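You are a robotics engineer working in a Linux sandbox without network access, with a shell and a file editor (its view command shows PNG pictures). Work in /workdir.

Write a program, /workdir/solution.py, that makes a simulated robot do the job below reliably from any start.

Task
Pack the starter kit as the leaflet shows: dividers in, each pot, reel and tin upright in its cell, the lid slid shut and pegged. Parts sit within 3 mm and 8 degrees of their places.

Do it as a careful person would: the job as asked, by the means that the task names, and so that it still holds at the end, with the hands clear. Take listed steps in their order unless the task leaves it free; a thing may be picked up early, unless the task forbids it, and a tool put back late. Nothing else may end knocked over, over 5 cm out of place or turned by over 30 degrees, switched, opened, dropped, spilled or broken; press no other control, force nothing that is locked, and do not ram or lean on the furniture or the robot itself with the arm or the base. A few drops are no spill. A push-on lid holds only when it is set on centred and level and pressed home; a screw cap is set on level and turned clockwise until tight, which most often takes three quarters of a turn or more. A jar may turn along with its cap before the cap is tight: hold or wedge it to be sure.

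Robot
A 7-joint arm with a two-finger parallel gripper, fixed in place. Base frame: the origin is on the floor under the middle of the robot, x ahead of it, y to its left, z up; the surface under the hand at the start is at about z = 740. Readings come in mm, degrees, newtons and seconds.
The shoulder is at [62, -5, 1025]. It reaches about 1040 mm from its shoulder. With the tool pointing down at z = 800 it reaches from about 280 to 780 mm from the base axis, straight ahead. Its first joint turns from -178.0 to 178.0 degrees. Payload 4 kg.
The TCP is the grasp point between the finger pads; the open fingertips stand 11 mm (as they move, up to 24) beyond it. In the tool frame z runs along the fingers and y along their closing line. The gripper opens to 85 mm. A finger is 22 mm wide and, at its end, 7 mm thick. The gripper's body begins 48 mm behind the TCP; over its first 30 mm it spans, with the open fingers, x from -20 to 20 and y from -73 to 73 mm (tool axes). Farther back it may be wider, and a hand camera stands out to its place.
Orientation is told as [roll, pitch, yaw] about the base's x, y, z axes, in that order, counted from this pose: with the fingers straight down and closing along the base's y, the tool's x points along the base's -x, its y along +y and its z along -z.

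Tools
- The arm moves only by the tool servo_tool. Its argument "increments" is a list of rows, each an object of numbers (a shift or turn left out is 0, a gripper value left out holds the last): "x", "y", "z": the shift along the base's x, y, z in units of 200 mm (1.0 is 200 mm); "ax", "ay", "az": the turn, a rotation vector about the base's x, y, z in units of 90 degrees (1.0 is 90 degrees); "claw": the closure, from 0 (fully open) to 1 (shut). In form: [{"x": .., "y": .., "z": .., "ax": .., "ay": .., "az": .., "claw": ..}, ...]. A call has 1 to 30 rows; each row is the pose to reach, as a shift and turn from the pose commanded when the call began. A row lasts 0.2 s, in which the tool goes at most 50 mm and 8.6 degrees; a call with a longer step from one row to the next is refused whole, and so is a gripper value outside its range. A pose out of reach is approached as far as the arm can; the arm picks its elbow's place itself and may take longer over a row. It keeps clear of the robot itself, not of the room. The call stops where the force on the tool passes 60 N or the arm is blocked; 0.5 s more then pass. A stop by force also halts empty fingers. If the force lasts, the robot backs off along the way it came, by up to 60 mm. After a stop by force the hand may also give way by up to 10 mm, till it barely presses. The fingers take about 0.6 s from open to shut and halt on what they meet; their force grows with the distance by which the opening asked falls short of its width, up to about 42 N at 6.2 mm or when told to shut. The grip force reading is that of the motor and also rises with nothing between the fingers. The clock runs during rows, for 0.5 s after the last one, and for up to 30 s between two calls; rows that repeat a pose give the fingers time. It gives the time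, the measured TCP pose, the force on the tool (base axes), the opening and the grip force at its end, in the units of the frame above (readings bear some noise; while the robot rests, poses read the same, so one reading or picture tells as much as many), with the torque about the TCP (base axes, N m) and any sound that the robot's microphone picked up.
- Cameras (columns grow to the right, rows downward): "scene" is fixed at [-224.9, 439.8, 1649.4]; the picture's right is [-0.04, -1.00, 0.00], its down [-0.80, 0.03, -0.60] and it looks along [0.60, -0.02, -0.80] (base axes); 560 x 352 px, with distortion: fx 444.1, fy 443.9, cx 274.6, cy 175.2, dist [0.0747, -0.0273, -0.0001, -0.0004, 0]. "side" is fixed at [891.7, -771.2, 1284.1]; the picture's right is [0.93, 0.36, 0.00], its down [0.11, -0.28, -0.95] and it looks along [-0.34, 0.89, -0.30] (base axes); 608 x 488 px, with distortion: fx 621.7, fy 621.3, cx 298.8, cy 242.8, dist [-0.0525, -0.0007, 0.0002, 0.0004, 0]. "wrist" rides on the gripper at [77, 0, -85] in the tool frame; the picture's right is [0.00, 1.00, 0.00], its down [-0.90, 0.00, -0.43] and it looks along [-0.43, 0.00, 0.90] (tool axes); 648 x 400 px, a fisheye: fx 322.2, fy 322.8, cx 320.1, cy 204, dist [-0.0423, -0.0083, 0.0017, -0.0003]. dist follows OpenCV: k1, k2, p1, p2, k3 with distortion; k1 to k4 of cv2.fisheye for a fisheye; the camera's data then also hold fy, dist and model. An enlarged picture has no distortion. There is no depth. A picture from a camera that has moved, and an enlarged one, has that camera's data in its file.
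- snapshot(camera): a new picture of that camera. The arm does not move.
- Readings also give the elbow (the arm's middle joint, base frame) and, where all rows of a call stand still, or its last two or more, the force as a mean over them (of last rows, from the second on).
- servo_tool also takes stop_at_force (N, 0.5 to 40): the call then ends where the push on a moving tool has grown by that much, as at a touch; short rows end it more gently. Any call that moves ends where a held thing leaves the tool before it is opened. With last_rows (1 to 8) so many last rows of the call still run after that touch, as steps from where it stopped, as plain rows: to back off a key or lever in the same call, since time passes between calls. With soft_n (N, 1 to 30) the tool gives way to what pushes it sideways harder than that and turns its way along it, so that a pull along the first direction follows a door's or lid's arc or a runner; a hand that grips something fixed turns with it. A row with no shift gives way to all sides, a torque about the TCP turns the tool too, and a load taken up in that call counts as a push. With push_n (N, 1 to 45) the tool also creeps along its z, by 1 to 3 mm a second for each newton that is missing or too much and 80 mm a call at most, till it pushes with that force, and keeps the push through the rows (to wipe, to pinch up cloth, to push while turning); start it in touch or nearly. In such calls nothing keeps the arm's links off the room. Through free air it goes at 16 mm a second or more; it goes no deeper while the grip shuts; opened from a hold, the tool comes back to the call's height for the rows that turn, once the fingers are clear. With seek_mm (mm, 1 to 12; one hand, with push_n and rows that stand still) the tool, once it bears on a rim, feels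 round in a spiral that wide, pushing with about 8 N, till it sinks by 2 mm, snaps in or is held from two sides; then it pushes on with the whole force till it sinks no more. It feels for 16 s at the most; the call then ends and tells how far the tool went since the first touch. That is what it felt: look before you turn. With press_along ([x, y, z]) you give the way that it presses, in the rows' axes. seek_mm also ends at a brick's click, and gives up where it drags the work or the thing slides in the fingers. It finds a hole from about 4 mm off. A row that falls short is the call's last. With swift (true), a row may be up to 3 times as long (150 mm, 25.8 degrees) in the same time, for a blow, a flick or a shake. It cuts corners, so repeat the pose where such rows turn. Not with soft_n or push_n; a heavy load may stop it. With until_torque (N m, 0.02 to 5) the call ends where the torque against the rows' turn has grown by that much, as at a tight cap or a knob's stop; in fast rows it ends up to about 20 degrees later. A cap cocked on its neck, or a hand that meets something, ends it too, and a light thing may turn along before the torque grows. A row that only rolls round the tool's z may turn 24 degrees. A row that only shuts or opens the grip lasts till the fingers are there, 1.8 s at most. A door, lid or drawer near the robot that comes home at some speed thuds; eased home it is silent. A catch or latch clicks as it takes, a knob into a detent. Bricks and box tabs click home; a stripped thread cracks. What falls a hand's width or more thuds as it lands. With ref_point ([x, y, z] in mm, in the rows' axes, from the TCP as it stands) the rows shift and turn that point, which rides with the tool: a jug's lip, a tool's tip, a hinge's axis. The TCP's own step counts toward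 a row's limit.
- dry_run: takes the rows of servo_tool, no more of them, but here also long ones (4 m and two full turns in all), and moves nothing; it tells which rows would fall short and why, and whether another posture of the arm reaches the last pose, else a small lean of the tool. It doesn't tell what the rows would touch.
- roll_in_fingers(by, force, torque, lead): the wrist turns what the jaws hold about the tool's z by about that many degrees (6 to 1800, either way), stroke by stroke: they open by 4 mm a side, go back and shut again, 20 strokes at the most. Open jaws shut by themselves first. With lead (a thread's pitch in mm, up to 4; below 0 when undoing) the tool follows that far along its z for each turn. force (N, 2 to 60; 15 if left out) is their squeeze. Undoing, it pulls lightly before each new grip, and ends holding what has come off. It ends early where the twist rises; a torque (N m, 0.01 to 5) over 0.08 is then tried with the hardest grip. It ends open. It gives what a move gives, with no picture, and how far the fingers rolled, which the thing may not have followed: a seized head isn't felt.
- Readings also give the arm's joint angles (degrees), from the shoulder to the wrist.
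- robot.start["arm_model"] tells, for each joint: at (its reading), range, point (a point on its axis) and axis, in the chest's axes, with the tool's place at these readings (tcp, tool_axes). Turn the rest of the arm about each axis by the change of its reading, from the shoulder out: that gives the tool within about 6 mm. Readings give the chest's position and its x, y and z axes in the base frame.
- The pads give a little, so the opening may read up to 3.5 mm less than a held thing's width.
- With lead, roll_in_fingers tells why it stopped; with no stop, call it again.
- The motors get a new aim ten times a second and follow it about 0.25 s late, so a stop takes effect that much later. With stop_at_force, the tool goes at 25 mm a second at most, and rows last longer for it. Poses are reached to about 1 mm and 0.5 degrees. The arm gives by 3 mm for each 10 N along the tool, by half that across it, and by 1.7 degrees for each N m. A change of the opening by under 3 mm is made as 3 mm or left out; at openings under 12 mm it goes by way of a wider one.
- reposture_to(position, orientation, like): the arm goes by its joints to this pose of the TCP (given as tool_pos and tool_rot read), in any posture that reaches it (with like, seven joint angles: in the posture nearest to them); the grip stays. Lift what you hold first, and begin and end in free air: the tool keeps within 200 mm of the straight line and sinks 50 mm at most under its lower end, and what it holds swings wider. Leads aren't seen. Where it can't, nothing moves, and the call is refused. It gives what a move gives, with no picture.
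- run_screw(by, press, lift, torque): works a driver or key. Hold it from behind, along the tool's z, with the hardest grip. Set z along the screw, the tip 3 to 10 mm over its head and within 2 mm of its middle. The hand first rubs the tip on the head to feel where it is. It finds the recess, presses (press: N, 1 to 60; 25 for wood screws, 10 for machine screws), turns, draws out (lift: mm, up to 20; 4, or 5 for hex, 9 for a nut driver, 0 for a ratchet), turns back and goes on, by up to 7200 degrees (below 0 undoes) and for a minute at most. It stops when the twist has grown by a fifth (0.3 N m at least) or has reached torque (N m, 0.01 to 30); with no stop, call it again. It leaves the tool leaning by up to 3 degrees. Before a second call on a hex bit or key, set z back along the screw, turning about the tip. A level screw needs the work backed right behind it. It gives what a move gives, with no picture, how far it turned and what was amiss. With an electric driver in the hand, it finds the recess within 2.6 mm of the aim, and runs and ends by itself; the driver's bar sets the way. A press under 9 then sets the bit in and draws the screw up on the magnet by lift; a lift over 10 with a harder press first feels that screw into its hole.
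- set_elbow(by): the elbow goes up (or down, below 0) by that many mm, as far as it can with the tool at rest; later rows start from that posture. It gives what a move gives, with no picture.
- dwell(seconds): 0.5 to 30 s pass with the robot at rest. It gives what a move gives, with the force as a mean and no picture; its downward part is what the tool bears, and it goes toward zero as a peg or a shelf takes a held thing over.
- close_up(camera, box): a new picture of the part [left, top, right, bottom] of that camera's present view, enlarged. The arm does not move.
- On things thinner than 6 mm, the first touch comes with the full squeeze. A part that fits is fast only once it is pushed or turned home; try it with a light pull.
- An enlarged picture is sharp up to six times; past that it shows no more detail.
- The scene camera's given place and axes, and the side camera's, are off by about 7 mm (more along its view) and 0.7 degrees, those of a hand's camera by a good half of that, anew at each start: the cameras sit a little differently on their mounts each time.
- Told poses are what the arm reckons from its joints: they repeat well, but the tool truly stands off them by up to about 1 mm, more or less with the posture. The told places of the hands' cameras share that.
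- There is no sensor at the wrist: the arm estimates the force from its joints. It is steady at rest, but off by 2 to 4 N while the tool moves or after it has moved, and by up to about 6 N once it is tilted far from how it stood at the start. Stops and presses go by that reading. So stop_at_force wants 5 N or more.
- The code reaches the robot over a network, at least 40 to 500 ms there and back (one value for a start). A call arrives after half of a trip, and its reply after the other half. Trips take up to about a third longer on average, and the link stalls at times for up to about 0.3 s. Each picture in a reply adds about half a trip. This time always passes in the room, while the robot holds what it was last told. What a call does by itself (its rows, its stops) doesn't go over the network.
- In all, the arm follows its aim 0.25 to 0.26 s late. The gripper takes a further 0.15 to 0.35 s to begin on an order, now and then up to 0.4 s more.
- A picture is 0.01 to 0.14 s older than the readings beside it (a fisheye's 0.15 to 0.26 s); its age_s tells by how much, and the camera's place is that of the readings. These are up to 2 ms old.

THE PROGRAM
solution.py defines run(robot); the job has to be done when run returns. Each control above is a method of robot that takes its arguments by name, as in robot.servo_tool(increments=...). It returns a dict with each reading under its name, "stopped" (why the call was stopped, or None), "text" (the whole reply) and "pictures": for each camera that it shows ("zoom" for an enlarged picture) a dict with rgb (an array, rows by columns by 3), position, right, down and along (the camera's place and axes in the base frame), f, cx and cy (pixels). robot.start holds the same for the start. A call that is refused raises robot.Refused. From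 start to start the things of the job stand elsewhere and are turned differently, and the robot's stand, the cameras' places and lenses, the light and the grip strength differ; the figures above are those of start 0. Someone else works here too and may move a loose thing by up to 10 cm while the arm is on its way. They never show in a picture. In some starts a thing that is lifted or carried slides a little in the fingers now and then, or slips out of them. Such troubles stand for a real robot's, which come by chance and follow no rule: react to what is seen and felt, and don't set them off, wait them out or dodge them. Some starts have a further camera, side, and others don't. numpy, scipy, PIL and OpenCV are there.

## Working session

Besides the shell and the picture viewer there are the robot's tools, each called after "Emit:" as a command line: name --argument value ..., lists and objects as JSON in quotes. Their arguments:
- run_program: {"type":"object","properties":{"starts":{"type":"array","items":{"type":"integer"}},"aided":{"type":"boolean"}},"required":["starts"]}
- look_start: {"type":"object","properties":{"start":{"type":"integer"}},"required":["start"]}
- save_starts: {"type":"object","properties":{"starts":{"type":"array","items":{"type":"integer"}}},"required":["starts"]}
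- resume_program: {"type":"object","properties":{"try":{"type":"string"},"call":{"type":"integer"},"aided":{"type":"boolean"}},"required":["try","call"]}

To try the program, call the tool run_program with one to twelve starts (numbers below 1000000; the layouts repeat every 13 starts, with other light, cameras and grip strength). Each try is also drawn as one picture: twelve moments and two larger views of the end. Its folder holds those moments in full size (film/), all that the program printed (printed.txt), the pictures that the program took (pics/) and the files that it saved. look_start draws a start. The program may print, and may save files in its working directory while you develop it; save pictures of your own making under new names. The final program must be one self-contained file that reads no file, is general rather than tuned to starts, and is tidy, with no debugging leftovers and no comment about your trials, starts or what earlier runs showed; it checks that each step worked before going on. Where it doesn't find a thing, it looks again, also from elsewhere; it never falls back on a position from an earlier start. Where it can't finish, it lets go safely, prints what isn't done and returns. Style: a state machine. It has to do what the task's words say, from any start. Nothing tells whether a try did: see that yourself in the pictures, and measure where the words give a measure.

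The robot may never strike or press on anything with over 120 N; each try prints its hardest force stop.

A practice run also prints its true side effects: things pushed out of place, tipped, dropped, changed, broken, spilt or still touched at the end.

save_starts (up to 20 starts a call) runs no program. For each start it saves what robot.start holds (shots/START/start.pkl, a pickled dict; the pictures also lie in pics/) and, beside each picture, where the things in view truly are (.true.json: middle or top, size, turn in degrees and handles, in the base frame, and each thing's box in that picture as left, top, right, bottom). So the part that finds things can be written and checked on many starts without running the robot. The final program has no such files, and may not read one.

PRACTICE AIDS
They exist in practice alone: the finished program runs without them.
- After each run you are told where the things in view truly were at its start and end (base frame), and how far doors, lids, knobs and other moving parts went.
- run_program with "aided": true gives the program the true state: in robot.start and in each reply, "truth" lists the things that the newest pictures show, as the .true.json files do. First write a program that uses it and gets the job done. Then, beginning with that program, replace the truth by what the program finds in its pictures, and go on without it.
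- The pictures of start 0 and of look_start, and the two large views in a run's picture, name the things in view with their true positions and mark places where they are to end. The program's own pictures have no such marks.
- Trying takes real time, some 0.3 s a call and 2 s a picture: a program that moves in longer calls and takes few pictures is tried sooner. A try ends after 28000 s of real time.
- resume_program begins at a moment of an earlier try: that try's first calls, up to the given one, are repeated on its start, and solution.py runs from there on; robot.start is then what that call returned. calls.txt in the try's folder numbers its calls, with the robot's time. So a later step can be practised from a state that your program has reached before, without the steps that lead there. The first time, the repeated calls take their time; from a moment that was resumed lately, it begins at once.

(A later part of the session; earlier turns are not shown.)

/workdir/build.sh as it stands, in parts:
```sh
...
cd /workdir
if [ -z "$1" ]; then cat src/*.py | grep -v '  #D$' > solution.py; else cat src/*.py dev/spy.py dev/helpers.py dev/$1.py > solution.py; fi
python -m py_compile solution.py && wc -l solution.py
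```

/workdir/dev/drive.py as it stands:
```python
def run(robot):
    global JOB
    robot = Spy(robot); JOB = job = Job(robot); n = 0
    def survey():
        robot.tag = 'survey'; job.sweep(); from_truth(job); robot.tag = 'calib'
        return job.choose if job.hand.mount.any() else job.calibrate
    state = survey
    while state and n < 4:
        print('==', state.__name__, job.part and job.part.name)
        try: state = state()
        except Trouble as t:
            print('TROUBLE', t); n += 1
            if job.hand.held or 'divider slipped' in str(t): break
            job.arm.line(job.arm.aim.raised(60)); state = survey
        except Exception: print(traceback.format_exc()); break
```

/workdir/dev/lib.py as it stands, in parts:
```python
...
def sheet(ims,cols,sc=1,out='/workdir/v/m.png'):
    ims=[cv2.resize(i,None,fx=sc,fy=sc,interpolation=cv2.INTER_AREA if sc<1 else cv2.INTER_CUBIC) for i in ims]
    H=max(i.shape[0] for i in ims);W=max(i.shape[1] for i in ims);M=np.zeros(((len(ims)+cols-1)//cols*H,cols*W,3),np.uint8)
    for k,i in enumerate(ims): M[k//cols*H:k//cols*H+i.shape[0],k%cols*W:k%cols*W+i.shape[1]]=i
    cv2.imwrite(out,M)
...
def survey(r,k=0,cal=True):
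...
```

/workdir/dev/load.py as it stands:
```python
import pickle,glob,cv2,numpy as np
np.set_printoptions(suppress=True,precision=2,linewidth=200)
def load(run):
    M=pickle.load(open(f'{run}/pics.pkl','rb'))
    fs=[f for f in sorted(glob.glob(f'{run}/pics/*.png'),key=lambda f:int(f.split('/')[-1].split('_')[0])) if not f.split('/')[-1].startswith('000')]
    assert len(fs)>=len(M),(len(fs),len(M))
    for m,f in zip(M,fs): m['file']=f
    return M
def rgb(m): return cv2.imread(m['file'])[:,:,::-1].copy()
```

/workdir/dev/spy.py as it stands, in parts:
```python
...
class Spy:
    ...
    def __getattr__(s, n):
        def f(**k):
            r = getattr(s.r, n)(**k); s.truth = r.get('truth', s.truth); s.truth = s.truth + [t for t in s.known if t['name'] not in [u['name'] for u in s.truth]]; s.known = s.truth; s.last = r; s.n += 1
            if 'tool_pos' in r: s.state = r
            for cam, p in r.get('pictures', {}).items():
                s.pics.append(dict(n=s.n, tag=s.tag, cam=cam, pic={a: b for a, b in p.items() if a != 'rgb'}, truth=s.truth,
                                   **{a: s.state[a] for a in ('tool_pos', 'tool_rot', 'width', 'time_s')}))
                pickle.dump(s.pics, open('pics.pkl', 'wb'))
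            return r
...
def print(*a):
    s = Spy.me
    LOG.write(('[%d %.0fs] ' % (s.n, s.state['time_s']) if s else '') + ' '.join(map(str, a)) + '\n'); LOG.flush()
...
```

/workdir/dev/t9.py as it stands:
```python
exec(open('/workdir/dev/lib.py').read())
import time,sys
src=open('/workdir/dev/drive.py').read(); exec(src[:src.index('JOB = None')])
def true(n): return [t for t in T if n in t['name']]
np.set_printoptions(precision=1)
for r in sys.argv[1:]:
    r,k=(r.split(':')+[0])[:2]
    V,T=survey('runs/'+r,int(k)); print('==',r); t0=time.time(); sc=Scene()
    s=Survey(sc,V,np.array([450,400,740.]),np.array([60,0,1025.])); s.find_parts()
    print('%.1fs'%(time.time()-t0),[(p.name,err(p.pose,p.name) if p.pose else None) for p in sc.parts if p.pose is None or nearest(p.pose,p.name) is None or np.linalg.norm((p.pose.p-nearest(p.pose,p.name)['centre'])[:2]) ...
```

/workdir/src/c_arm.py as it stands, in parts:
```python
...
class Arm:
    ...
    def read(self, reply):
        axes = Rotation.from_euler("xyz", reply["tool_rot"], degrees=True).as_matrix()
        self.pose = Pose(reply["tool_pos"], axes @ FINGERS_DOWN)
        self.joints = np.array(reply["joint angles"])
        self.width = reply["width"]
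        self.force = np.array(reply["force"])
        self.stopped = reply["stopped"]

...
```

Emit:
run_program --starts '[39,40,42,43,44,45,46,47,48,49,50]' --aided true

```text
start 39: the program ran to its end; ended at 64 s after 36 calls; force stops 0; side effects: none; picture: runs/016_start39/film.png
truly, at the start (base frame, mm): kit box middle [493.0, 476.0, 771.0], turned 50.0 degrees; long divider middle [594.0, 287.0, 759.0], turned -54.0 degrees; short divider middle [507.0, 223.0, 759.0], turned -54.0 degrees; short divider middle [536.0, 244.0, 759.0], turned -54.0 degrees; short divider middle [565.0, 265.0, 759.0], turned -54.0 degrees; red bead pot middle [437.0, 582.0, 760.0], turned -34.0 degrees; yellow bead pot middle [194.0, 477.0, 760.0], turned -61.0 degrees; green bead pot middle [260.0, 786.0, 760.0], turned -126.0 degrees; purple bead pot middle [348.0, 519.0, 760.0], turned 90.0 degrees; pink bead pot middle [209.0, 629.0, 760.0], turned -156.0 degrees; white thread reel middle [279.0, 449.0, 760.0], turned 38.0 degrees; blue thread reel middle [311.0, 610.0, 760.0], turned -22.0 degrees; clasp tin middle [254.0, 692.0, 759.0], turned -173.0 degrees; sliding lid middle [745.0, 323.0, 752.0], turned -46.0 degrees; locking peg middle [308.0, 411.0, 756.0], turned -111.0 degrees; divider rack middle [551.0, 255.0, 746.0], turned -54.0 degrees
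truly, at the end (base frame, mm): kit box middle [493.0, 476.0, 771.0], turned 50.0 degrees; long divider middle [594.0, 287.0, 759.0], turned -54.0 degrees; short divider middle [507.0, 223.0, 759.0], turned -54.0 degrees; short divider middle [536.0, 244.0, 759.0], turned -54.0 degrees; short divider middle [565.0, 265.0, 759.0], turned -54.0 degrees; red bead pot middle [437.0, 582.0, 760.0], turned -34.0 degrees; yellow bead pot middle [194.0, 477.0, 760.0], turned -61.0 degrees; green bead pot middle [260.0, 786.0, 760.0], turned -126.0 degrees; purple bead pot middle [348.0, 519.0, 760.0], turned 90.0 degrees; pink bead pot middle [209.0, 629.0, 760.0], turned -156.0 degrees; white thread reel middle [279.0, 449.0, 760.0], turned 38.0 degrees; blue thread reel middle [311.0, 610.0, 760.0], turned -22.0 degrees; clasp tin middle [254.0, 692.0, 759.0], turned -173.0 degrees; sliding lid middle [745.0, 323.0, 752.0], turned -46.0 degrees; locking peg middle [308.0, 411.0, 756.0], turned -111.0 degrees; peg block middle [410.0, 325.0, 751.0], turned -45.0 degrees

start 40: the program ran to its end; ended at 64 s after 36 calls; force stops 0; side effects: none; picture: runs/016_start40/film.png
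truly, at the start (base frame, mm): kit box middle [596.0, 362.0, 771.0], turned -14.0 degrees; long divider middle [744.0, 141.0, 759.0], turned -51.0 degrees; short divider middle [660.0, 73.0, 759.0], turned -51.0 degrees; short divider middle [688.0, 96.0, 759.0], turned -51.0 degrees; short divider middle [716.0, 118.0, 759.0], turned -51.0 degrees; red bead pot middle [263.0, 672.0, 760.0], turned 154.0 degrees; yellow bead pot middle [368.0, 322.0, 760.0], turned -42.0 degrees; green bead pot middle [469.0, 486.0, 760.0], turned 157.0 degrees; purple bead pot middle [396.0, 589.0, 760.0], turned -107.0 degrees; pink bead pot middle [273.0, 470.0, 760.0], turned -94.0 degrees; white thread reel middle [361.0, 764.0, 760.0], turned 138.0 degrees; blue thread reel middle [325.0, 514.0, 760.0], turned 68.0 degrees; clasp tin middle [409.0, 456.0, 759.0], turned -117.0 degrees; sliding lid middle [917.0, 192.0, 752.0], turned 165.0 degrees; locking peg middle [776.0, 10.0, 756.0], turned 116.0 degrees; peg block middle [516.0, 219.0, 751.0], turned -45.0 degrees
truly, at the end (base frame, mm): kit box middle [596.0, 362.0, 771.0], turned -14.0 degrees; long divider middle [744.0, 141.0, 759.0], turned -51.0 degrees; short divider middle [660.0, 73.0, 759.0], turned -51.0 degrees; short divider middle [688.0, 96.0, 759.0], turned -51.0 degrees; short divider middle [716.0, 118.0, 759.0], turned -51.0 degrees; red bead pot middle [263.0, 672.0, 760.0], turned 154.0 degrees; yellow bead pot middle [368.0, 322.0, 760.0], turned -42.0 degrees; green bead pot middle [469.0, 486.0, 760.0], turned 157.0 degrees; purple bead pot middle [396.0, 589.0, 760.0], turned -107.0 degrees; pink bead pot middle [273.0, 470.0, 760.0], turned -94.0 degrees; white thread reel middle [361.0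, 764.0, 760.0], turned 138.0 degrees; blue thread reel middle [325.0, 514.0, 760.0], turned 68.0 degrees; clasp tin middle [409.0, 456.0, 759.0], turned -117.0 degrees; sliding lid middle [917.0, 192.0, 752.0], turned 165.0 degrees; locking peg middle [776.0, 10.0, 756.0], turned 116.0 degrees; starter kit leaflet middle [749.0, 602.0, 873.0], turned -59.0 degrees

start 42: the program ran to its end; ended at 58 s after 36 calls; force stops 0; side effects: none; picture: runs/016_start42/film.png
truly, at the start (base frame, mm): kit box middle [437.0, 300.0, 771.0], turned 135.0 degrees; long divider middle [586.0, 110.0, 759.0], turned -73.0 degrees; short divider middle [482.0, 79.0, 759.0], turned -73.0 degrees; short divider middle [517.0, 89.0, 759.0], turned -73.0 degrees; short divider middle [551.0, 100.0, 759.0], turned -73.0 degrees; red bead pot middle [142.0, 395.0, 760.0], turned -45.0 degrees; yellow bead pot middle [598.0, 385.0, 760.0], turned 55.0 degrees; green bead pot middle [97.0, 622.0, 760.0], turned 61.0 degrees; purple bead pot middle [264.0, 490.0, 760.0], turned -39.0 degrees; pink bead pot middle [223.0, 401.0, 760.0], turned 128.0 degrees; white thread reel middle [290.0, 554.0, 760.0], turned -20.0 degrees; blue thread reel middle [455.0, 520.0, 760.0], turned 49.0 degrees; clasp tin middle [257.0, 325.0, 759.0], turned 48.0 degrees; sliding lid middle [784.0, 154.0, 752.0], turned 125.0 degrees; locking peg middle [646.0, 325.0, 756.0], turned -54.0 degrees
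truly, at the end (base frame, mm): kit box middle [437.0, 300.0, 771.0], turned 135.0 degrees; long divider middle [586.0, 110.0, 759.0], turned -73.0 degrees; short divider middle [482.0, 79.0, 759.0], turned -73.0 degrees; short divider middle [517.0, 89.0, 759.0], turned -73.0 degrees; short divider middle [551.0, 100.0, 759.0], turned -73.0 degrees; red bead pot middle [142.0, 395.0, 760.0], turned -45.0 degrees; yellow bead pot middle [598.0, 385.0, 760.0], turned 55.0 degrees; green bead pot middle [97.0, 622.0, 760.0], turned 61.0 degrees; purple bead pot middle [264.0, 490.0, 760.0], turned -39.0 degrees; pink bead pot middle [223.0, 401.0, 760.0], turned 128.0 degrees; white thread reel middle [342.0, 571.0, 760.0], turned -15.0 degrees; blue thread reel middle [455.0, 520.0, 760.0], turned 49.0 degrees; clasp tin middle [257.0, 325.0, 759.0], turned 48.0 degrees; sliding lid middle [784.0, 154.0, 752.0], turned 125.0 degrees; locking peg middle [646.0, 325.0, 756.0], turned -54.0 degrees; peg block middle [410.0, 184.0, 751.0], turned -45.0 degrees

start 43: the program ran to its end; ended at 61 s after 35 calls; force stops 0; side effects: none; picture: runs/016_start43/film.png
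truly, at the start (base frame, mm): kit box middle [503.0, 519.0, 771.0], turned -51.0 degrees; long divider middle [617.0, 284.0, 759.0], turned -54.0 degrees; short divider middle [530.0, 220.0, 759.0], turned -54.0 degrees; short divider middle [559.0, 242.0, 759.0], turned -54.0 degrees; short divider middle [588.0, 263.0, 759.0], turned -54.0 degrees; red bead pot middle [277.0, 612.0, 760.0], turned 44.0 degrees; yellow bead pot middle [449.0, 400.0, 760.0], turned 140.0 degrees; green bead pot middle [163.0, 616.0, 760.0], turned -176.0 degrees; purple bead pot middle [247.0, 850.0, 760.0], turned -100.0 degrees; pink bead pot middle [312.0, 659.0, 760.0], turned 148.0 degrees; white thread reel middle [246.0, 745.0, 760.0], turned -119.0 degrees; blue thread reel middle [400.0, 714.0, 760.0], turned 97.0 degrees; clasp tin middle [318.0, 395.0, 759.0], turned 166.0 degrees; sliding lid middle [720.0, 351.0, 752.0], turned 138.0 degrees; locking peg middle [269.0, 514.0, 756.0], turned -16.0 degrees; peg block middle [375.0, 361.0, 751.0], turned -45.0 degrees
truly, at the end (base frame, mm): kit box middle [503.0, 519.0, 771.0], turned -51.0 degrees; long divider middle [617.0, 284.0, 759.0], turned -54.0 degrees; short divider middle [530.0, 220.0, 759.0], turned -54.0 degrees; short divider middle [559.0, 242.0, 759.0], turned -54.0 degrees; short divider middle [588.0, 263.0, 759.0], turned -54.0 degrees; red bead pot middle [277.0, 612.0, 760.0], turned 44.0 degrees; yellow bead pot middle [449.0, 400.0, 760.0], turned 140.0 degrees; green bead pot middle [163.0, 616.0, 760.0], turned -176.0 degrees; purple bead pot middle [247.0, 850.0, 760.0], turned -100.0 degrees; pink bead pot middle [312.0, 659.0, 760.0], turned 148.0 degrees; white thread reel middle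 [246.0, 745.0, 760.0], turned -119.0 degrees; blue thread reel middle [400.0, 714.0, 760.0], turned 97.0 degrees; clasp tin middle [318.0, 395.0, 759.0], turned 166.0 degrees; sliding lid middle [720.0, 351.0, 752.0], turned 138.0 degrees; locking peg middle [269.0, 514.0, 756.0], turned -16.0 degrees; peg block middle [375.0, 361.0, 751.0], turned -45.0 degrees

start 44: the program ran to its end; ended at 61 s after 38 calls; force stops 0; side effects: none; picture: runs/016_start44/film.png
truly, at the start (base frame, mm): kit box middle [463.0, 376.0, 771.0], turned -44.0 degrees; long divider middle [655.0, 149.0, 759.0], turned -27.0 degrees; short divider middle [606.0, 52.0, 759.0], turned -27.0 degrees; short divider middle [623.0, 84.0, 759.0], turned -27.0 degrees; short divider middle [639.0, 116.0, 759.0], turned -27.0 degrees; red bead pot middle [354.0, 317.0, 760.0], turned 62.0 degrees; yellow bead pot middle [93.0, 534.0, 760.0], turned -5.0 degrees; green bead pot middle [162.0, 573.0, 760.0], turned 152.0 degrees; purple bead pot middle [527.0, 487.0, 760.0], turned -47.0 degrees; pink bead pot middle [227.0, 445.0, 760.0], turned 23.0 degrees; white thread reel middle [248.0, 537.0, 760.0], turned 37.0 degrees; blue thread reel middle [397.0, 638.0, 760.0], turned -27.0 degrees; clasp tin middle [490.0, 556.0, 759.0], turned -12.0 degrees; sliding lid middle [799.0, 229.0, 752.0], turned -44.0 degrees; locking peg middle [583.0, 482.0, 756.0], turned -159.0 degrees
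truly, at the end (base frame, mm): kit box middle [463.0, 376.0, 771.0], turned -44.0 degrees; long divider middle [655.0, 149.0, 759.0], turned -27.0 degrees; short divider middle [606.0, 52.0, 759.0], turned -27.0 degrees; short divider middle [623.0, 84.0, 759.0], turned -27.0 degrees; short divider middle [639.0, 116.0, 759.0], turned -27.0 degrees; red bead pot middle [354.0, 317.0, 760.0], turned 62.0 degrees; yellow bead pot middle [93.0, 534.0, 760.0], turned -5.0 degrees; green bead pot middle [162.0, 573.0, 760.0], turned 152.0 degrees; purple bead pot middle [527.0, 487.0, 760.0], turned -47.0 degrees; pink bead pot middle [227.0, 445.0, 760.0], turned 23.0 degrees; white thread reel middle [248.0, 537.0, 760.0], turned 37.0 degrees; blue thread reel middle [397.0, 638.0, 760.0], turned -27.0 degrees; clasp tin middle [490.0, 556.0, 759.0], turned -12.0 degrees; sliding lid middle [799.0, 229.0, 752.0], turned -44.0 degrees; locking peg middle [583.0, 482.0, 756.0], turned -159.0 degrees; peg block middle [445.0, 219.0, 751.0], turned -45.0 degrees

start 45: the program ran to its end; ended at 63 s after 39 calls; force stops 0; side effects: none; picture: runs/016_start45/film.png
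truly, at the start (base frame, mm): kit box middle [462.0, 365.0, 771.0], turned 129.0 degrees; long divider middle [653.0, 177.0, 759.0], turned -42.0 degrees; short divider middle [580.0, 97.0, 759.0], turned -42.0 degrees; short divider middle [604.0, 123.0, 759.0], turned -42.0 degrees; short divider middle [628.0, 150.0, 759.0], turned -42.0 degrees; red bead pot middle [283.0, 652.0, 760.0], turned -124.0 degrees; yellow bead pot middle [345.0, 606.0, 760.0], turned 116.0 degrees; green bead pot middle [240.0, 421.0, 760.0], turned 21.0 degrees; purple bead pot middle [247.0, 548.0, 760.0], turned 87.0 degrees; pink bead pot middle [596.0, 389.0, 760.0], turned 63.0 degrees; white thread reel middle [166.0, 659.0, 760.0], turned 31.0 degrees; blue thread reel middle [307.0, 326.0, 760.0], turned 159.0 degrees; clasp tin middle [195.0, 489.0, 759.0], turned 86.0 degrees; sliding lid middle [770.0, 227.0, 752.0], turned -50.0 degrees; locking peg middle [397.0, 528.0, 756.0], turned 80.0 degrees; divider rack middle [616.0, 137.0, 746.0], turned -42.0 degrees
truly, at the end (base frame, mm): kit box middle [462.0, 365.0, 771.0], turned 129.0 degrees; long divider middle [653.0, 177.0, 759.0], turned -42.0 degrees; short divider middle [580.0, 97.0, 759.0], turned -42.0 degrees; short divider middle [604.0, 123.0, 759.0], turned -42.0 degrees; short divider middle [628.0, 150.0, 759.0], turned -42.0 degrees; red bead pot middle [283.0, 652.0, 760.0], turned -124.0 degrees; yellow bead pot middle [345.0, 606.0, 760.0], turned 116.0 degrees; green bead pot middle [240.0, 421.0, 760.0], turned 21.0 degrees; purple bead pot middle [247.0, 548.0, 760.0], turned 87.0 degrees; pink bead pot middle [596.0, 389.0, 760.0], turned 63.0 degrees; white thread reel middle [166.0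, 659.0, 760.0], turned 31.0 degrees; blue thread reel middle [307.0, 326.0, 760.0], turned 159.0 degrees; clasp tin middle [195.0, 489.0, 759.0], turned 86.0 degrees; sliding lid middle [770.0, 227.0, 752.0], turned -50.0 degrees; locking peg middle [397.0, 528.0, 756.0], turned 80.0 degrees

start 46: the program ran to its end; ended at 44 s after 28 calls; force stops 0; side effects: none; picture: runs/016_start46/film.png
truly, at the start (base frame, mm): kit box middle [416.0, 370.0, 771.0], turned -45.0 degrees; long divider middle [632.0, 110.0, 759.0], turned -47.0 degrees; short divider middle [553.0, 37.0, 759.0], turned -47.0 degrees; short divider middle [579.0, 61.0, 759.0], turned -47.0 degrees; short divider middle [605.0, 86.0, 759.0], turned -47.0 degrees; red bead pot middle [284.0, 310.0, 760.0], turned 7.0 degrees; yellow bead pot middle [117.0, 648.0, 760.0], turned 10.0 degrees; green bead pot middle [160.0, 592.0, 760.0], turned -143.0 degrees; purple bead pot middle [266.0, 747.0, 760.0], turned -42.0 degrees; pink bead pot middle [327.0, 527.0, 760.0], turned -132.0 degrees; white thread reel middle [256.0, 493.0, 760.0], turned -98.0 degrees; blue thread reel middle [437.0, 518.0, 760.0], turned -11.0 degrees; clasp tin middle [207.0, 383.0, 759.0], turned -115.0 degrees; sliding lid middle [854.0, 237.0, 752.0], turned 98.0 degrees; locking peg middle [502.0, 175.0, 756.0], turned 75.0 degrees; peg block middle [375.0, 219.0, 751.0], turned -45.0 degrees
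truly, at the end (base frame, mm): kit box middle [494.0, 353.0, 771.0], turned -39.0 degrees; long divider middle [632.0, 110.0, 759.0], turned -47.0 degrees; short divider middle [553.0, 37.0, 759.0], turned -47.0 degrees; short divider middle [579.0, 61.0, 759.0], turned -47.0 degrees; short divider middle [605.0, 86.0, 759.0], turned -47.0 degrees; red bead pot middle [284.0, 310.0, 760.0], turned 7.0 degrees; yellow bead pot middle [117.0, 648.0, 760.0], turned 10.0 degrees; green bead pot middle [160.0, 592.0, 760.0], turned -143.0 degrees; purple bead pot middle [266.0, 747.0, 760.0], turned -42.0 degrees; pink bead pot middle [327.0, 527.0, 760.0], turned -132.0 degrees; white thread reel middle [256.0, 493.0, 760.0], turned -98.0 degrees; blue thread reel middle [437.0, 518.0, 760.0], turned -11.0 degrees; clasp tin middle [207.0, 383.0, 759.0], turned -115.0 degrees; sliding lid middle [854.0, 237.0, 752.0], turned 98.0 degrees; locking peg middle [502.0, 175.0, 756.0], turned 75.0 degrees; peg block middle [375.0, 219.0, 751.0], turned -45.0 degrees

start 47: the program ran to its end; ended at 61 s after 37 calls; force stops 0; side effects: none; picture: runs/016_start47/film.png
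truly, at the start (base frame, mm): kit box middle [423.0, 307.0, 771.0], turned 45.0 degrees; long divider middle [704.0, 77.0, 759.0], turned -30.0 degrees; short divider middle [650.0, -16.0, 759.0], turned -30.0 degrees; short divider middle [668.0, 15.0, 759.0], turned -30.0 degrees; short divider middle [686.0, 46.0, 759.0], turned -30.0 degrees; red bead pot middle [464.0, 587.0, 760.0], turned -116.0 degrees; yellow bead pot middle [392.0, 566.0, 760.0], turned -140.0 degrees; green bead pot middle [477.0, 683.0, 760.0], turned -41.0 degrees; purple bead pot middle [567.0, 508.0, 760.0], turned -1.0 degrees; pink bead pot middle [595.0, 282.0, 760.0], turned 22.0 degrees; white thread reel middle [258.0, 521.0, 760.0], turned -145.0 degrees; blue thread reel middle [414.0, 473.0, 760.0], turned -39.0 degrees; clasp tin middle [503.0, 486.0, 759.0], turned -46.0 degrees; sliding lid middle [872.0, 141.0, 752.0], turned -48.0 degrees; locking peg middle [521.0, 112.0, 756.0], turned -114.0 degrees; peg block middle [481.0, 184.0, 751.0], turned -45.0 degrees
truly, at the end (base frame, mm): kit box middle [423.0, 307.0, 771.0], turned 45.0 degrees; long divider middle [704.0, 77.0, 759.0], turned -30.0 degrees; short divider middle [650.0, -16.0, 759.0], turned -30.0 degrees; short divider middle [668.0, 15.0, 759.0], turned -30.0 degrees; short divider middle [686.0, 46.0, 759.0], turned -30.0 degrees; red bead pot middle [464.0, 587.0, 760.0], turned -116.0 degrees; yellow bead pot middle [392.0, 566.0, 760.0], turned -140.0 degrees; green bead pot middle [477.0, 683.0, 760.0], turned -41.0 degrees; purple bead pot middle [567.0, 508.0, 760.0], turned -1.0 degrees; pink bead pot middle [595.0, 282.0, 760.0], turned 22.0 degrees; white thread reel middle [258.0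, 521.0, 760.0], turned -145.0 degrees; blue thread reel middle [414.0, 473.0, 760.0], turned -39.0 degrees; clasp tin middle [503.0, 486.0, 759.0], turned -46.0 degrees; sliding lid middle [872.0, 141.0, 752.0], turned -48.0 degrees; locking peg middle [521.0, 112.0, 756.0], turned -114.0 degrees; peg block middle [481.0, 184.0, 751.0], turned -45.0 degrees

start 48: the program ran to its end; ended at 60 s after 36 calls; force stops 0; side effects: none; picture: runs/016_start48/film.png
truly, at the start (base frame, mm): kit box middle [419.0, 424.0, 771.0], turned 43.0 degrees; long divider middle [744.0, 128.0, 759.0], turned -51.0 degrees; short divider middle [659.0, 60.0, 759.0], turned -51.0 degrees; short divider middle [687.0, 83.0, 759.0], turned -51.0 degrees; short divider middle [715.0, 105.0, 759.0], turned -51.0 degrees; red bead pot middle [305.0, 472.0, 760.0], turned 108.0 degrees; yellow bead pot middle [353.0, 640.0, 760.0], turned 83.0 degrees; green bead pot middle [224.0, 500.0, 760.0], turned -19.0 degrees; purple bead pot middle [329.0, 568.0, 760.0], turned 175.0 degrees; pink bead pot middle [222.0, 586.0, 760.0], turned 48.0 degrees; white thread reel middle [258.0, 692.0, 760.0], turned 52.0 degrees; blue thread reel middle [495.0, 587.0, 760.0], turned -157.0 degrees; clasp tin middle [443.0, 658.0, 759.0], turned -167.0 degrees; sliding lid middle [756.0, 282.0, 752.0], turned -40.0 degrees; locking peg middle [571.0, 219.0, 756.0], turned -65.0 degrees; peg block middle [481.0, 255.0, 751.0], turned -45.0 degrees
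truly, at the end (base frame, mm): kit box middle [419.0, 424.0, 771.0], turned 43.0 degrees; long divider middle [744.0, 128.0, 759.0], turned -51.0 degrees; short divider middle [659.0, 60.0, 759.0], turned -51.0 degrees; short divider middle [687.0, 83.0, 759.0], turned -51.0 degrees; short divider middle [715.0, 105.0, 759.0], turned -51.0 degrees; red bead pot middle [305.0, 472.0, 760.0], turned 108.0 degrees; yellow bead pot middle [353.0, 640.0, 760.0], turned 83.0 degrees; green bead pot middle [224.0, 500.0, 760.0], turned -19.0 degrees; purple bead pot middle [329.0, 568.0, 760.0], turned 175.0 degrees; pink bead pot middle [222.0, 586.0, 760.0], turned 48.0 degrees; white thread reel middle [258.0, 692.0, 760.0], turned 52.0 degrees; blue thread reel middle [495.0, 587.0, 760.0], turned -157.0 degrees; clasp tin middle [443.0, 658.0, 759.0], turned -167.0 degrees; sliding lid middle [756.0, 282.0, 752.0], turned -40.0 degrees; locking peg middle [571.0, 219.0, 756.0], turned -65.0 degrees

start 49: the program ran to its end; ended at 81 s after 39 calls; force stops 0; side effects: none; picture: runs/016_start49/film.png
truly, at the start (base frame, mm): kit box middle [616.0, 183.0, 771.0], turned 113.0 degrees; long divider middle [728.0, -95.0, 759.0], turned -47.0 degrees; short divider middle [650.0, -169.0, 759.0], turned -47.0 degrees; short divider middle [676.0, -145.0, 759.0], turned -47.0 degrees; short divider middle [702.0, -120.0, 759.0], turned -47.0 degrees; red bead pot middle [420.0, 87.0, 760.0], turned -164.0 degrees; yellow bead pot middle [277.0, 359.0, 760.0], turned -117.0 degrees; green bead pot middle [388.0, 351.0, 760.0], turned -148.0 degrees; purple bead pot middle [473.0, 353.0, 760.0], turned 45.0 degrees; pink bead pot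 middle [360.0, 289.0, 760.0], turned -68.0 degrees; white thread reel middle [295.0, 231.0, 760.0], turned 101.0 degrees; blue thread reel middle [600.0, 547.0, 760.0], turned -28.0 degrees; clasp tin middle [546.0, 477.0, 759.0], turned 62.0 degrees; sliding lid middle [827.0, -40.0, 752.0], turned -40.0 degrees; locking peg middle [605.0, -24.0, 756.0], turned -147.0 degrees; peg block middle [516.0, 7.0, 751.0], turned -45.0 degrees
truly, at the end (base frame, mm): kit box middle [616.0, 183.0, 771.0], turned 113.0 degrees; long divider middle [728.0, -95.0, 759.0], turned -47.0 degrees; short divider middle [650.0, -169.0, 759.0], turned -47.0 degrees; short divider middle [676.0, -145.0, 759.0], turned -47.0 degrees; short divider middle [702.0, -120.0, 759.0], turned -47.0 degrees; red bead pot middle [420.0, 87.0, 760.0], turned -164.0 degrees; yellow bead pot middle [277.0, 359.0, 760.0], turned -117.0 degrees; green bead pot middle [388.0, 351.0, 760.0], turned -148.0 degrees; purple bead pot middle [473.0, 353.0, 760.0], turned 45.0 degrees; pink bead pot middle [360.0, 289.0, 760.0], turned -68.0 degrees; white thread reel middle [295.0, 231.0, 760.0], turned 101.0 degrees; blue thread reel middle [600.0, 547.0, 760.0], turned -28.0 degrees; clasp tin middle [546.0, 477.0, 759.0], turned 62.0 degrees; sliding lid middle [827.0, -40.0, 752.0], turned -40.0 degrees; locking peg middle [605.0, -24.0, 756.0], turned -147.0 degrees; peg block middle [516.0, 7.0, 751.0], turned -45.0 degrees

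start 50: the program ran to its end; ended at 61 s after 38 calls; force stops 0; side effects: none; picture: runs/016_start50/film.png
truly, at the start (base frame, mm): kit box middle [495.0, 374.0, 771.0], turned -52.0 degrees; long divider middle [654.0, 140.0, 759.0], turned -40.0 degrees; short divider middle [584.0, 58.0, 759.0], turned -40.0 degrees; short divider middle [607.0, 85.0, 759.0], turned -40.0 degrees; short divider middle [630.0, 113.0, 759.0], turned -40.0 degrees; red bead pot middle [357.0, 296.0, 760.0], turned -118.0 degrees; yellow bead pot middle [236.0, 438.0, 760.0], turned -54.0 degrees; green bead pot middle [212.0, 505.0, 760.0], turned -115.0 degrees; purple bead pot middle [300.0, 382.0, 760.0], turned -63.0 degrees; pink bead pot middle [189.0, 617.0, 760.0], turned -56.0 degrees; white thread reel middle [397.0, 555.0, 760.0], turned -125.0 degrees; blue thread reel middle [485.0, 548.0, 760.0], turned -136.0 degrees; clasp tin middle [285.0, 611.0, 759.0], turned -77.0 degrees; sliding lid middle [846.0, 208.0, 752.0], turned -112.0 degrees; locking peg middle [330.0, 520.0, 756.0], turned 139.0 degrees; peg block middle [445.0, 219.0, 751.0], turned -45.0 degrees
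truly, at the end (base frame, mm): kit box middle [495.0, 374.0, 771.0], turned -52.0 degrees; long divider middle [654.0, 140.0, 759.0], turned -40.0 degrees; short divider middle [584.0, 58.0, 759.0], turned -40.0 degrees; short divider middle [607.0, 85.0, 759.0], turned -40.0 degrees; short divider middle [630.0, 113.0, 759.0], turned -40.0 degrees; red bead pot middle [357.0, 296.0, 760.0], turned -118.0 degrees; yellow bead pot middle [236.0, 438.0, 760.0], turned -54.0 degrees; green bead pot middle [212.0, 505.0, 760.0], turned -115.0 degrees; purple bead pot middle [300.0, 382.0, 760.0], turned -63.0 degrees; pink bead pot middle [189.0, 617.0, 760.0], turned -56.0 degrees; white thread reel middle [397.0, 555.0, 760.0], turned -125.0 degrees; blue thread reel middle [485.0, 548.0, 760.0], turned -136.0 degrees; clasp tin middle [285.0, 611.0, 759.0], turned -77.0 degrees; sliding lid middle [846.0, 208.0, 752.0], turned -112.0 degrees; locking peg middle [330.0, 520.0, 756.0], turned 139.0 degrees; starter kit leaflet middle [688.0, 619.0, 873.0], turned -50.0 degrees
```

```bash
cd /workdir && python - <<'E'
s=open('dev/spy.py').read()
s=s.replace("            if 'tool_pos' in r: s.state = r\n","            if 'tool_pos' in r: s.state = r\n            if r.get('stopped'): print('  stop:', r['stopped'][:110])\n")
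open('dev/spy.py','w').write(s)
E
sed -i "s#^src=open('/workdir/dev/drive.py').read()#src=open('/workdir/dev/helpers.py').read()#" dev/t9.py
grep -h -E "calib|TROUBLE" runs/016*/log.txt | cut -c1-160; for r in runs/016*; do sed -n 2p $r/log.txt; done; python dev/t9.py $(cd runs; ls -d 015* 016*) 2>&1 | cut -c1-260 | grep -E "^==|s \[|leaflet|lid|peg|block|rack|box"
```

```text
[25 44s] calib [ 3.1 -4.9 -0.4  0.   0.1 -0.4] [0.99, 0.86, 0.98, 0.95, 0.96, 0.87] err [ 0.1 -0.9  0. ] 0.5
[24 42s] calib [ 3.9 -0.6 -1.6  0.   0.3 -0.1] [0.87, 0.95, 0.95, 0.97, 0.96, 0.95] err [-0.3 -0.6  0. ] -0.5
[25 39s] calib [-0.2 -0.3 -4.2 -0.2 -0.1 -0.1] [0.92, 1.0, 0.92, 0.9, 1.0, 0.78] err [-0.4 -0.3  0. ] 0.0
[24 41s] calib [-1.9  1.2  3.8  0.  -0.5 -0.1] [0.88, 0.85, 0.94, 1.0, 0.79, 0.78] err [-0.9 -0.1  0. ] 0.3
[27 42s] calib [-1.1 -1.3  3.2  0.1  0.3 -0.4] [0.96, 0.84, 0.56, 1.0, 0.92, 1.0] err [-0.2 -0.   0. ] -0.1
[27 43s] calib [-0.8  3.3  1.3  0.1 -0.2 -0.1] [0.91, 1.0, 0.91, 0.87, 0.88, 0.75] err [-0.9 -0.8  0. ] 0.7
[28 44s] calib [-2.5  1.9 -6.8 -0.2 -0.2 -0. ] [0.94, 0.83, 0.01, 0.04, 0.03, 0.06] err [-78.   17.7   0. ] -6.2
[28 44s] TROUBLE the box was not where it had been seen
[25 40s] calib [ 4.3  1.8  0.4  0.   0.2 -0. ] [0.98, 0.88, 0.98, 0.86, 0.86, 0.86] err [0.4 0.5 0. ] 0.4
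[25 41s] calib [-0.8  5.  -2.2 -0.2 -0.   0. ] [0.97, 0.8, 0.9, 0.91, 0.96, 0.97] err [-0.  -0.4  0. ] 0.1
[27 54s] calib [-1.4 -0.6  6.7  0.3 -0.2 -0. ] [0.97, 0.99, 0.88, 0.78, 0.99, 0.78] err [-0.  -0.2  0. ] -0.3
[27 43s] calib [ 1.1  3.2  4.9 -0.4  0.3 -0.1] [0.9, 0.92, 0.79, 0.95, 0.88, 0.91] err [ 0.1 -0.5  0. ] -0.2
[2 6s] [ 15.1  14.2 -10.5  91.    2.4  75.    7.7]
[2 5s] [41.8 26.4 13.7 76.8 -6.4 77.7 11.7]
[2 4s] [86.1  6.9  4.2 91.3 -0.6 81.6  0.8]
[2 5s] [73.  17.9 18.6 91.3 -5.7 71.8  6.7]
[2 4s] [93.6 19.6 18.2 83.8 -6.1 77.6  5.5]
[2 6s] [-29.4  17.2 -45.   85.2  12.   82.7  27.9]
[2 5s] [-10.7  15.2 -34.1  83.2   8.3  84.3  14.6]
[2 5s] [  8.6  15.7 -14.   95.5   4.1  69.2  10.5]
[2 5s] [17.9 18.5 -8.9 93.9  2.8 68.2 10.9]
[2 6s] [-29.6  17.  -43.4  85.8  11.7  82.   28.8]
[2 5s] [-20.3  11.7 -41.6  85.8   7.9  85.6  15.8]
== 015_start12
leaflet 0.97 [720.  427.5 740. ] -46.774775700940744
found box [0.97, 0.32] 0.90 err [1.7 0.2 0. ] 0.5
holes [0.5208333333333334]
found rack [0.91, 0.36] 0.85 err [ 1.7 -0.4  0. ] -0.2
found lid [0.83, 0.37, 0.35] [1.07, 0.71, 0.36, 0.34, 0.28, 0.29, 0.21] 0.76 err [ 3.8 -1.7  0. ] -0.5 -0.5067163150788474
found peg [0.94, 0.82, 0.74, 0.2] [1.11, 0.61, 0.6, 0.15] [  1.5  -1.  -16. ]
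found block 0.87 err [1.5 2.  0. ] -87.0
8.0s [('long divider', None), ('short divider', None), ('short divider', None), ('clasp tin', None), ('lid', 'err [ 3.8 -1.7  0. ] -0.5')]
== 015_start41
leaflet 0.99 [647.5 650.  740. ] -46.774775700940744
found box [0.96, 0.32] 0.93 err [ 0.7 -0.1  0. ] 0.2
holes [0.5833333333333334, 0.3906242630754908]
found rack [0.93, 0.67] 0.93 err [2.1 0.3 0. ] -0.2
found lid [0.85, 0.39, 0.38] [1.2, 0.77, 0.38, 0.33, 0.32, 0.33, 0.33] 0.82 err [ 2.6 -0.3  0. ] -0.2 -0.24085136101155058
found peg [0.75, 0.74, 0.68, 0.68] [0.49, 0.64, 0.45, 0.45] [ 437. -518.  -16.]
found block 0.92 err [1.5 0.  0. ] -87.0
7.6s [('long divider', None), ('short divider', None), ('peg', 'err [ 437. -518.    0.] -44.0')]
== 016_start39
leaflet 0.99 [625.  612.5 740. ] -49.274775700940744
found box [0.91, 0.37] 0.77 err [ 0.9 -1.6  0. ] 0.5
holes [0.5116279069767442]
found rack [0.93, 0.68] 0.80 err [ 1.  -2.2  0. ] 0.5
found lid [0.79, 0.35, 0.34] [0.65, 1.07, 0.27, 0.29, 0.3, 0.3, 0.43] 0.68 err [ 0.6 -0.3  0. ] -0.1 -0.096483510424207
found peg [0.94, 0.77, 0.75, 0.75] [1.02, 0.57, 0.5, 0.55] [  2.  -1. -16.]
found block 0.91 err [ 2.5 -2.5  0. ] -87.0
7.9s [('long divider', None), ('short divider', 'err [ 2.2 -2.9  0. ] 0.5'), ('short divider', 'err [31.4 18.7  0. ] 0.6'), ('short divider', 'err [ 2.3 -2.5  0. ] 0.3'), ('clasp tin', None)]
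== 016_start40
leaflet 0.94 [670. 550. 740.] -56.774775700940744
found box [0.93, 0.28] 0.88 err [ 0.  -1.7  0. ] -0.5
holes [0.3125]
found rack [0.94, 0.65] 0.67 err [ 0.4 -2.   0. ] -0.5
found lid [0.92, 0.39, 0.36] [1.02, 0.69, 0.41, 0.37, 0.31, 0.32, 0.22] 0.74 err [ 0.1 -2.4  0. ] -0.3 -0.27575599600075407
found peg [0.92, 0.87, 0.85, 0.72] [1.04, 0.64, 0.56, 0.47] [ -1.   -2.5 -16. ]
found block 0.91 err [-1.  -1.5  0. ] -87.0
7.7s [('long divider', None), ('short divider', None), ('clasp tin', 'err [-47.2 309.2   0. ] -63.0'), ('white reel', None)]
== 016_start42
leaflet 0.99 [697.5 397.5 740. ] -41.774775700940744
found box [0.95, 0.38] 0.94 err [-0.6  0.   0. ] 0.1
holes [0.4791666666666667]
found rack [0.9, 0.59] 0.80 err [-0.9  0.1  0. ] -0.3
found lid [0.74, 0.34, 0.34] [1.35, 0.84, 0.5, 0.51, 0.36, 0.38, 0.27] 0.90 err [-0.7 -0.2  0. ] -0.2 -0.2005100633703023
found peg [0.93, 0.71, 0.65, 0.5] [1.07, 0.52, 0.56, 0.33] [ -1.   0. -16.]
found block 0.77 err [-60.   83.5   0. ] -63.0
7.1s [('long divider', None), ('short divider', 'err [34.6  9.1  0. ] 0.1'), ('short divider', None), ('short divider', None), ('red pot', None), ('clasp tin', None)]
== 016_start43
leaflet 0.99 [627.5 590.  740. ] -51.77477570094075
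found box [0.79, 0.38] 0.87 err [-2.8 -0.8  0. ] 0.4
holes [0.4375]
found rack [0.92, 0.61] 0.67 err [-2.6  0.2  0. ] 0.4
found lid [0.83, 0.37, 0.37] [1.1, 0.67, 0.31, 0.29, 0.53, 0.36, 0.53] 0.71 err [-3.  -0.5  0. ] 0.5 0.463356512415686
found peg [0.79, 0.78, 0.75, 0.75] [0.52, 0.52, 0.5, 0.56] [ 616. -689.  -16.]
found block 0.94 err [-2.5 -1.   0. ] -87.0
7.4s [('long divider', None), ('purple pot', 'err [-2.2 -2.3  0. ] -80.0'), ('yellow pot', None), ('clasp tin', None), ('blue reel', 'err [-3.2 -1.9  0. ] 83.0'), ('lid', 'err [-3.  -0.5  0. ] 0.5'), ('peg', 'err [ 616. -689.    0.] 16.0')]
== 016_start44
leaflet 0.99 [680.  477.5 740. ] -44.27477570094074
found box [0.89, 0.38] 0.96 err [ 0.1 -0.1  0. ] -0.2
holes [0.42493194435826603, 0.6666666666666666]
found rack [0.91, 0.7] 0.76 err [-0.1 -0.   0. ] 0.3
found lid [0.86, 0.39, 0.37] [0.8, 1.34, 0.43, 0.42, 0.39, 0.39, 0.42] 0.86 err [-0.6  0.3  0. ] -0.1 -0.09257193485780135
found peg [0.97, 0.69, 0.69, 0.65] [1.1, 0.46, 0.46, 0.43] [  2.    0.5 -16. ]
found block 0.93 err [0. 1. 0.] -87.0
7.2s [('short divider', None)]
== 016_start45
leaflet 0.99 [582.5 557.5 740. ] -39.27477570094074
found box [0.92, 0.36] 0.61 err [ 0.  -1.3  0. ] 0.7
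holes [0.46875]
found rack [0.93, 0.67] 0.54 err [-0.1 -2.   0. ] 0.1
found lid [0.78, 0.32, 0.29] [0.44, 0.82, 0.21, 0.19, 0.18, 0.18, 0.36] 0.49 err [-1.1 -0.5  0. ] -0.2 -0.17563886264173334
found peg [0.9, 0.82, 0.71, 0.7] [0.91, 0.6, 0.41, 0.49] [ -2.   -0.5 -16. ]
found block 0.91 err [5. 0. 0.] -63.0
7.7s [('short divider', None), ('short divider', None), ('short divider', None), ('clasp tin', None), ('blue reel', None)]
== 016_start46
leaflet 0.99 [555. 535. 740.] -59.274775700940744
found box [0.91, 0.38] 0.96 err [-0.7  1.6  0. ] -0.1
holes [0.875]
found rack [0.92, 0.62] 0.88 err [-0.2  2.5  0. ] 0.0
found lid [0.93, 0.43, 0.42] [1.03, 0.64, 0.27, 0.28, 0.27, 0.25, 0.29] 0.68 err [-1.   1.6  0. ] 0.1 0.10792778977440776
found peg [0.9, 0.67, 0.61, 0.6] [1.03, 0.5, 0.4, 0.4] [ -2.   0. -16.]
found block 0.81 err [-130.   143.5    0. ] 63.0
7.3s [('long divider', None), ('short divider', None), ('red pot', None), ('clasp tin', None)]
== 016_start47
leaflet 0.93 [687.5 450.  740. ] -46.774775700940744
found box [0.64, 0.3] 0.87 err [0.4 0.8 0. ] 0.4
holes [0.625]
found rack [0.9, 0.61] 0.75 err [ 0.6 -0.3  0. ] -0.2
found lid [0.93, 0.43, 0.41] [0.71, 1.16, 0.4, 0.37, 0.34, 0.34, 0.37] 0.75 err [-0.7  0.6  0. ] -0.4 -0.418486435919732
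found peg [0.91, 0.62, 0.61, 0.58] [1.05, 0.47, 0.45, 0.57] [ -1.    0.5 -16. ]
found block 0.88 err [-1.  1.  0.] -87.0
7.6s [('short divider', None), ('short divider', None), ('clasp tin', None)]
== 016_start48
leaflet 0.99 [652.5 535.  740. ] -46.774775700940744
found box [0.94, 0.3] 0.70 err [-1.  -1.4  0. ] 0.1
holes [0.6875]
found rack [0.92, 0.67] 0.63 err [-2.6 -1.3  0. ] -0.3
found lid [0.77, 0.35, 0.34] [0.7, 1.12, 0.33, 0.37, 0.39, 0.38, 0.4] 0.74 err [-2.8 -1.9  0. ] -0.4 -0.3981192386007706
found peg [0.83, 0.6, 0.57, 0.53] [0.61, 0.5, 0.35, 0.35] [ 449.  -356.5  -16. ]
found block 0.97 err [-1.  -2.5  0. ] -87.0
7.9s [('long divider', None), ('short divider', None), ('short divider', None), ('clasp tin', None), ('lid', 'err [-2.8 -1.9  0. ] -0.4'), ('peg', 'err [ 449.  -356.5    0. ] 65.0')]
== 016_start49
leaflet 0.99 [757.5 285.  740. ] -51.77477570094075
found box [0.96, 0.31] 0.92 err [-0.9 -0.8  0. ] -0.3
holes []
found rack [0.93, 0.47] 0.66 err [-1.9 -0.6  0. ] 0.4
found lid [0.82, 0.38, 0.37] [0.71, 1.17, 0.36, 0.34, 0.33, 0.35, 0.38] 0.75 err [-2.8  0.4  0. ] 0.3 0.3277156143918205
found peg [0.79, 0.48, 0.41, 0.13] [0.89, 0.13, 0.27, 0.09] [ -2.5  -1.  -16. ]
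found block 0.97 err [-1.   0.5  0. ] -87.0
8.0s [('long divider', None), ('short divider', None), ('short divider', None), ('short divider', None), ('red pot', None), ('clasp tin', None), ('white reel', None)]
== 016_start50
leaflet 0.99 [617.5 557.5 740. ] -49.274775700940744
found box [0.5, 0.26] 0.95 err [-0.1 -0.8  0. ] -0.3
holes [0.4375]
found rack [0.91, 0.7] 0.72 err [-0.7 -0.7  0. ] -0.1
found lid [0.76, 0.35, 0.34] [0.78, 1.2, 0.43, 0.42, 0.39, 0.42, 0.43] 0.82 err [-0.3  1.3  0. ] -0.2 -0.15365467429526802
found peg [0.6, 0.6, 0.57, 0.54] [0.44, 0.39, 0.37, 0.36] [-92.5 -70.  -16. ]
found block 0.92 err [2.5 1.  0. ] 81.0
7.7s [('long divider', None), ('short divider', None), ('short divider', None), ('yellow pot', None), ('clasp tin', None), ('peg', 'err [-92.5 -70.    0. ] 41.0')]
```

```bash
cd /workdir && python - <<'E'
exec(open('dev/lib.py').read())
ims=[]
for r in ['016_start43','016_start45']:
    V,T=survey('runs/'+r); ims+=[v.raw[:,:,::-1] for v in V]
sheet(ims,4,0.75)
E
```

```text
(no output)
```

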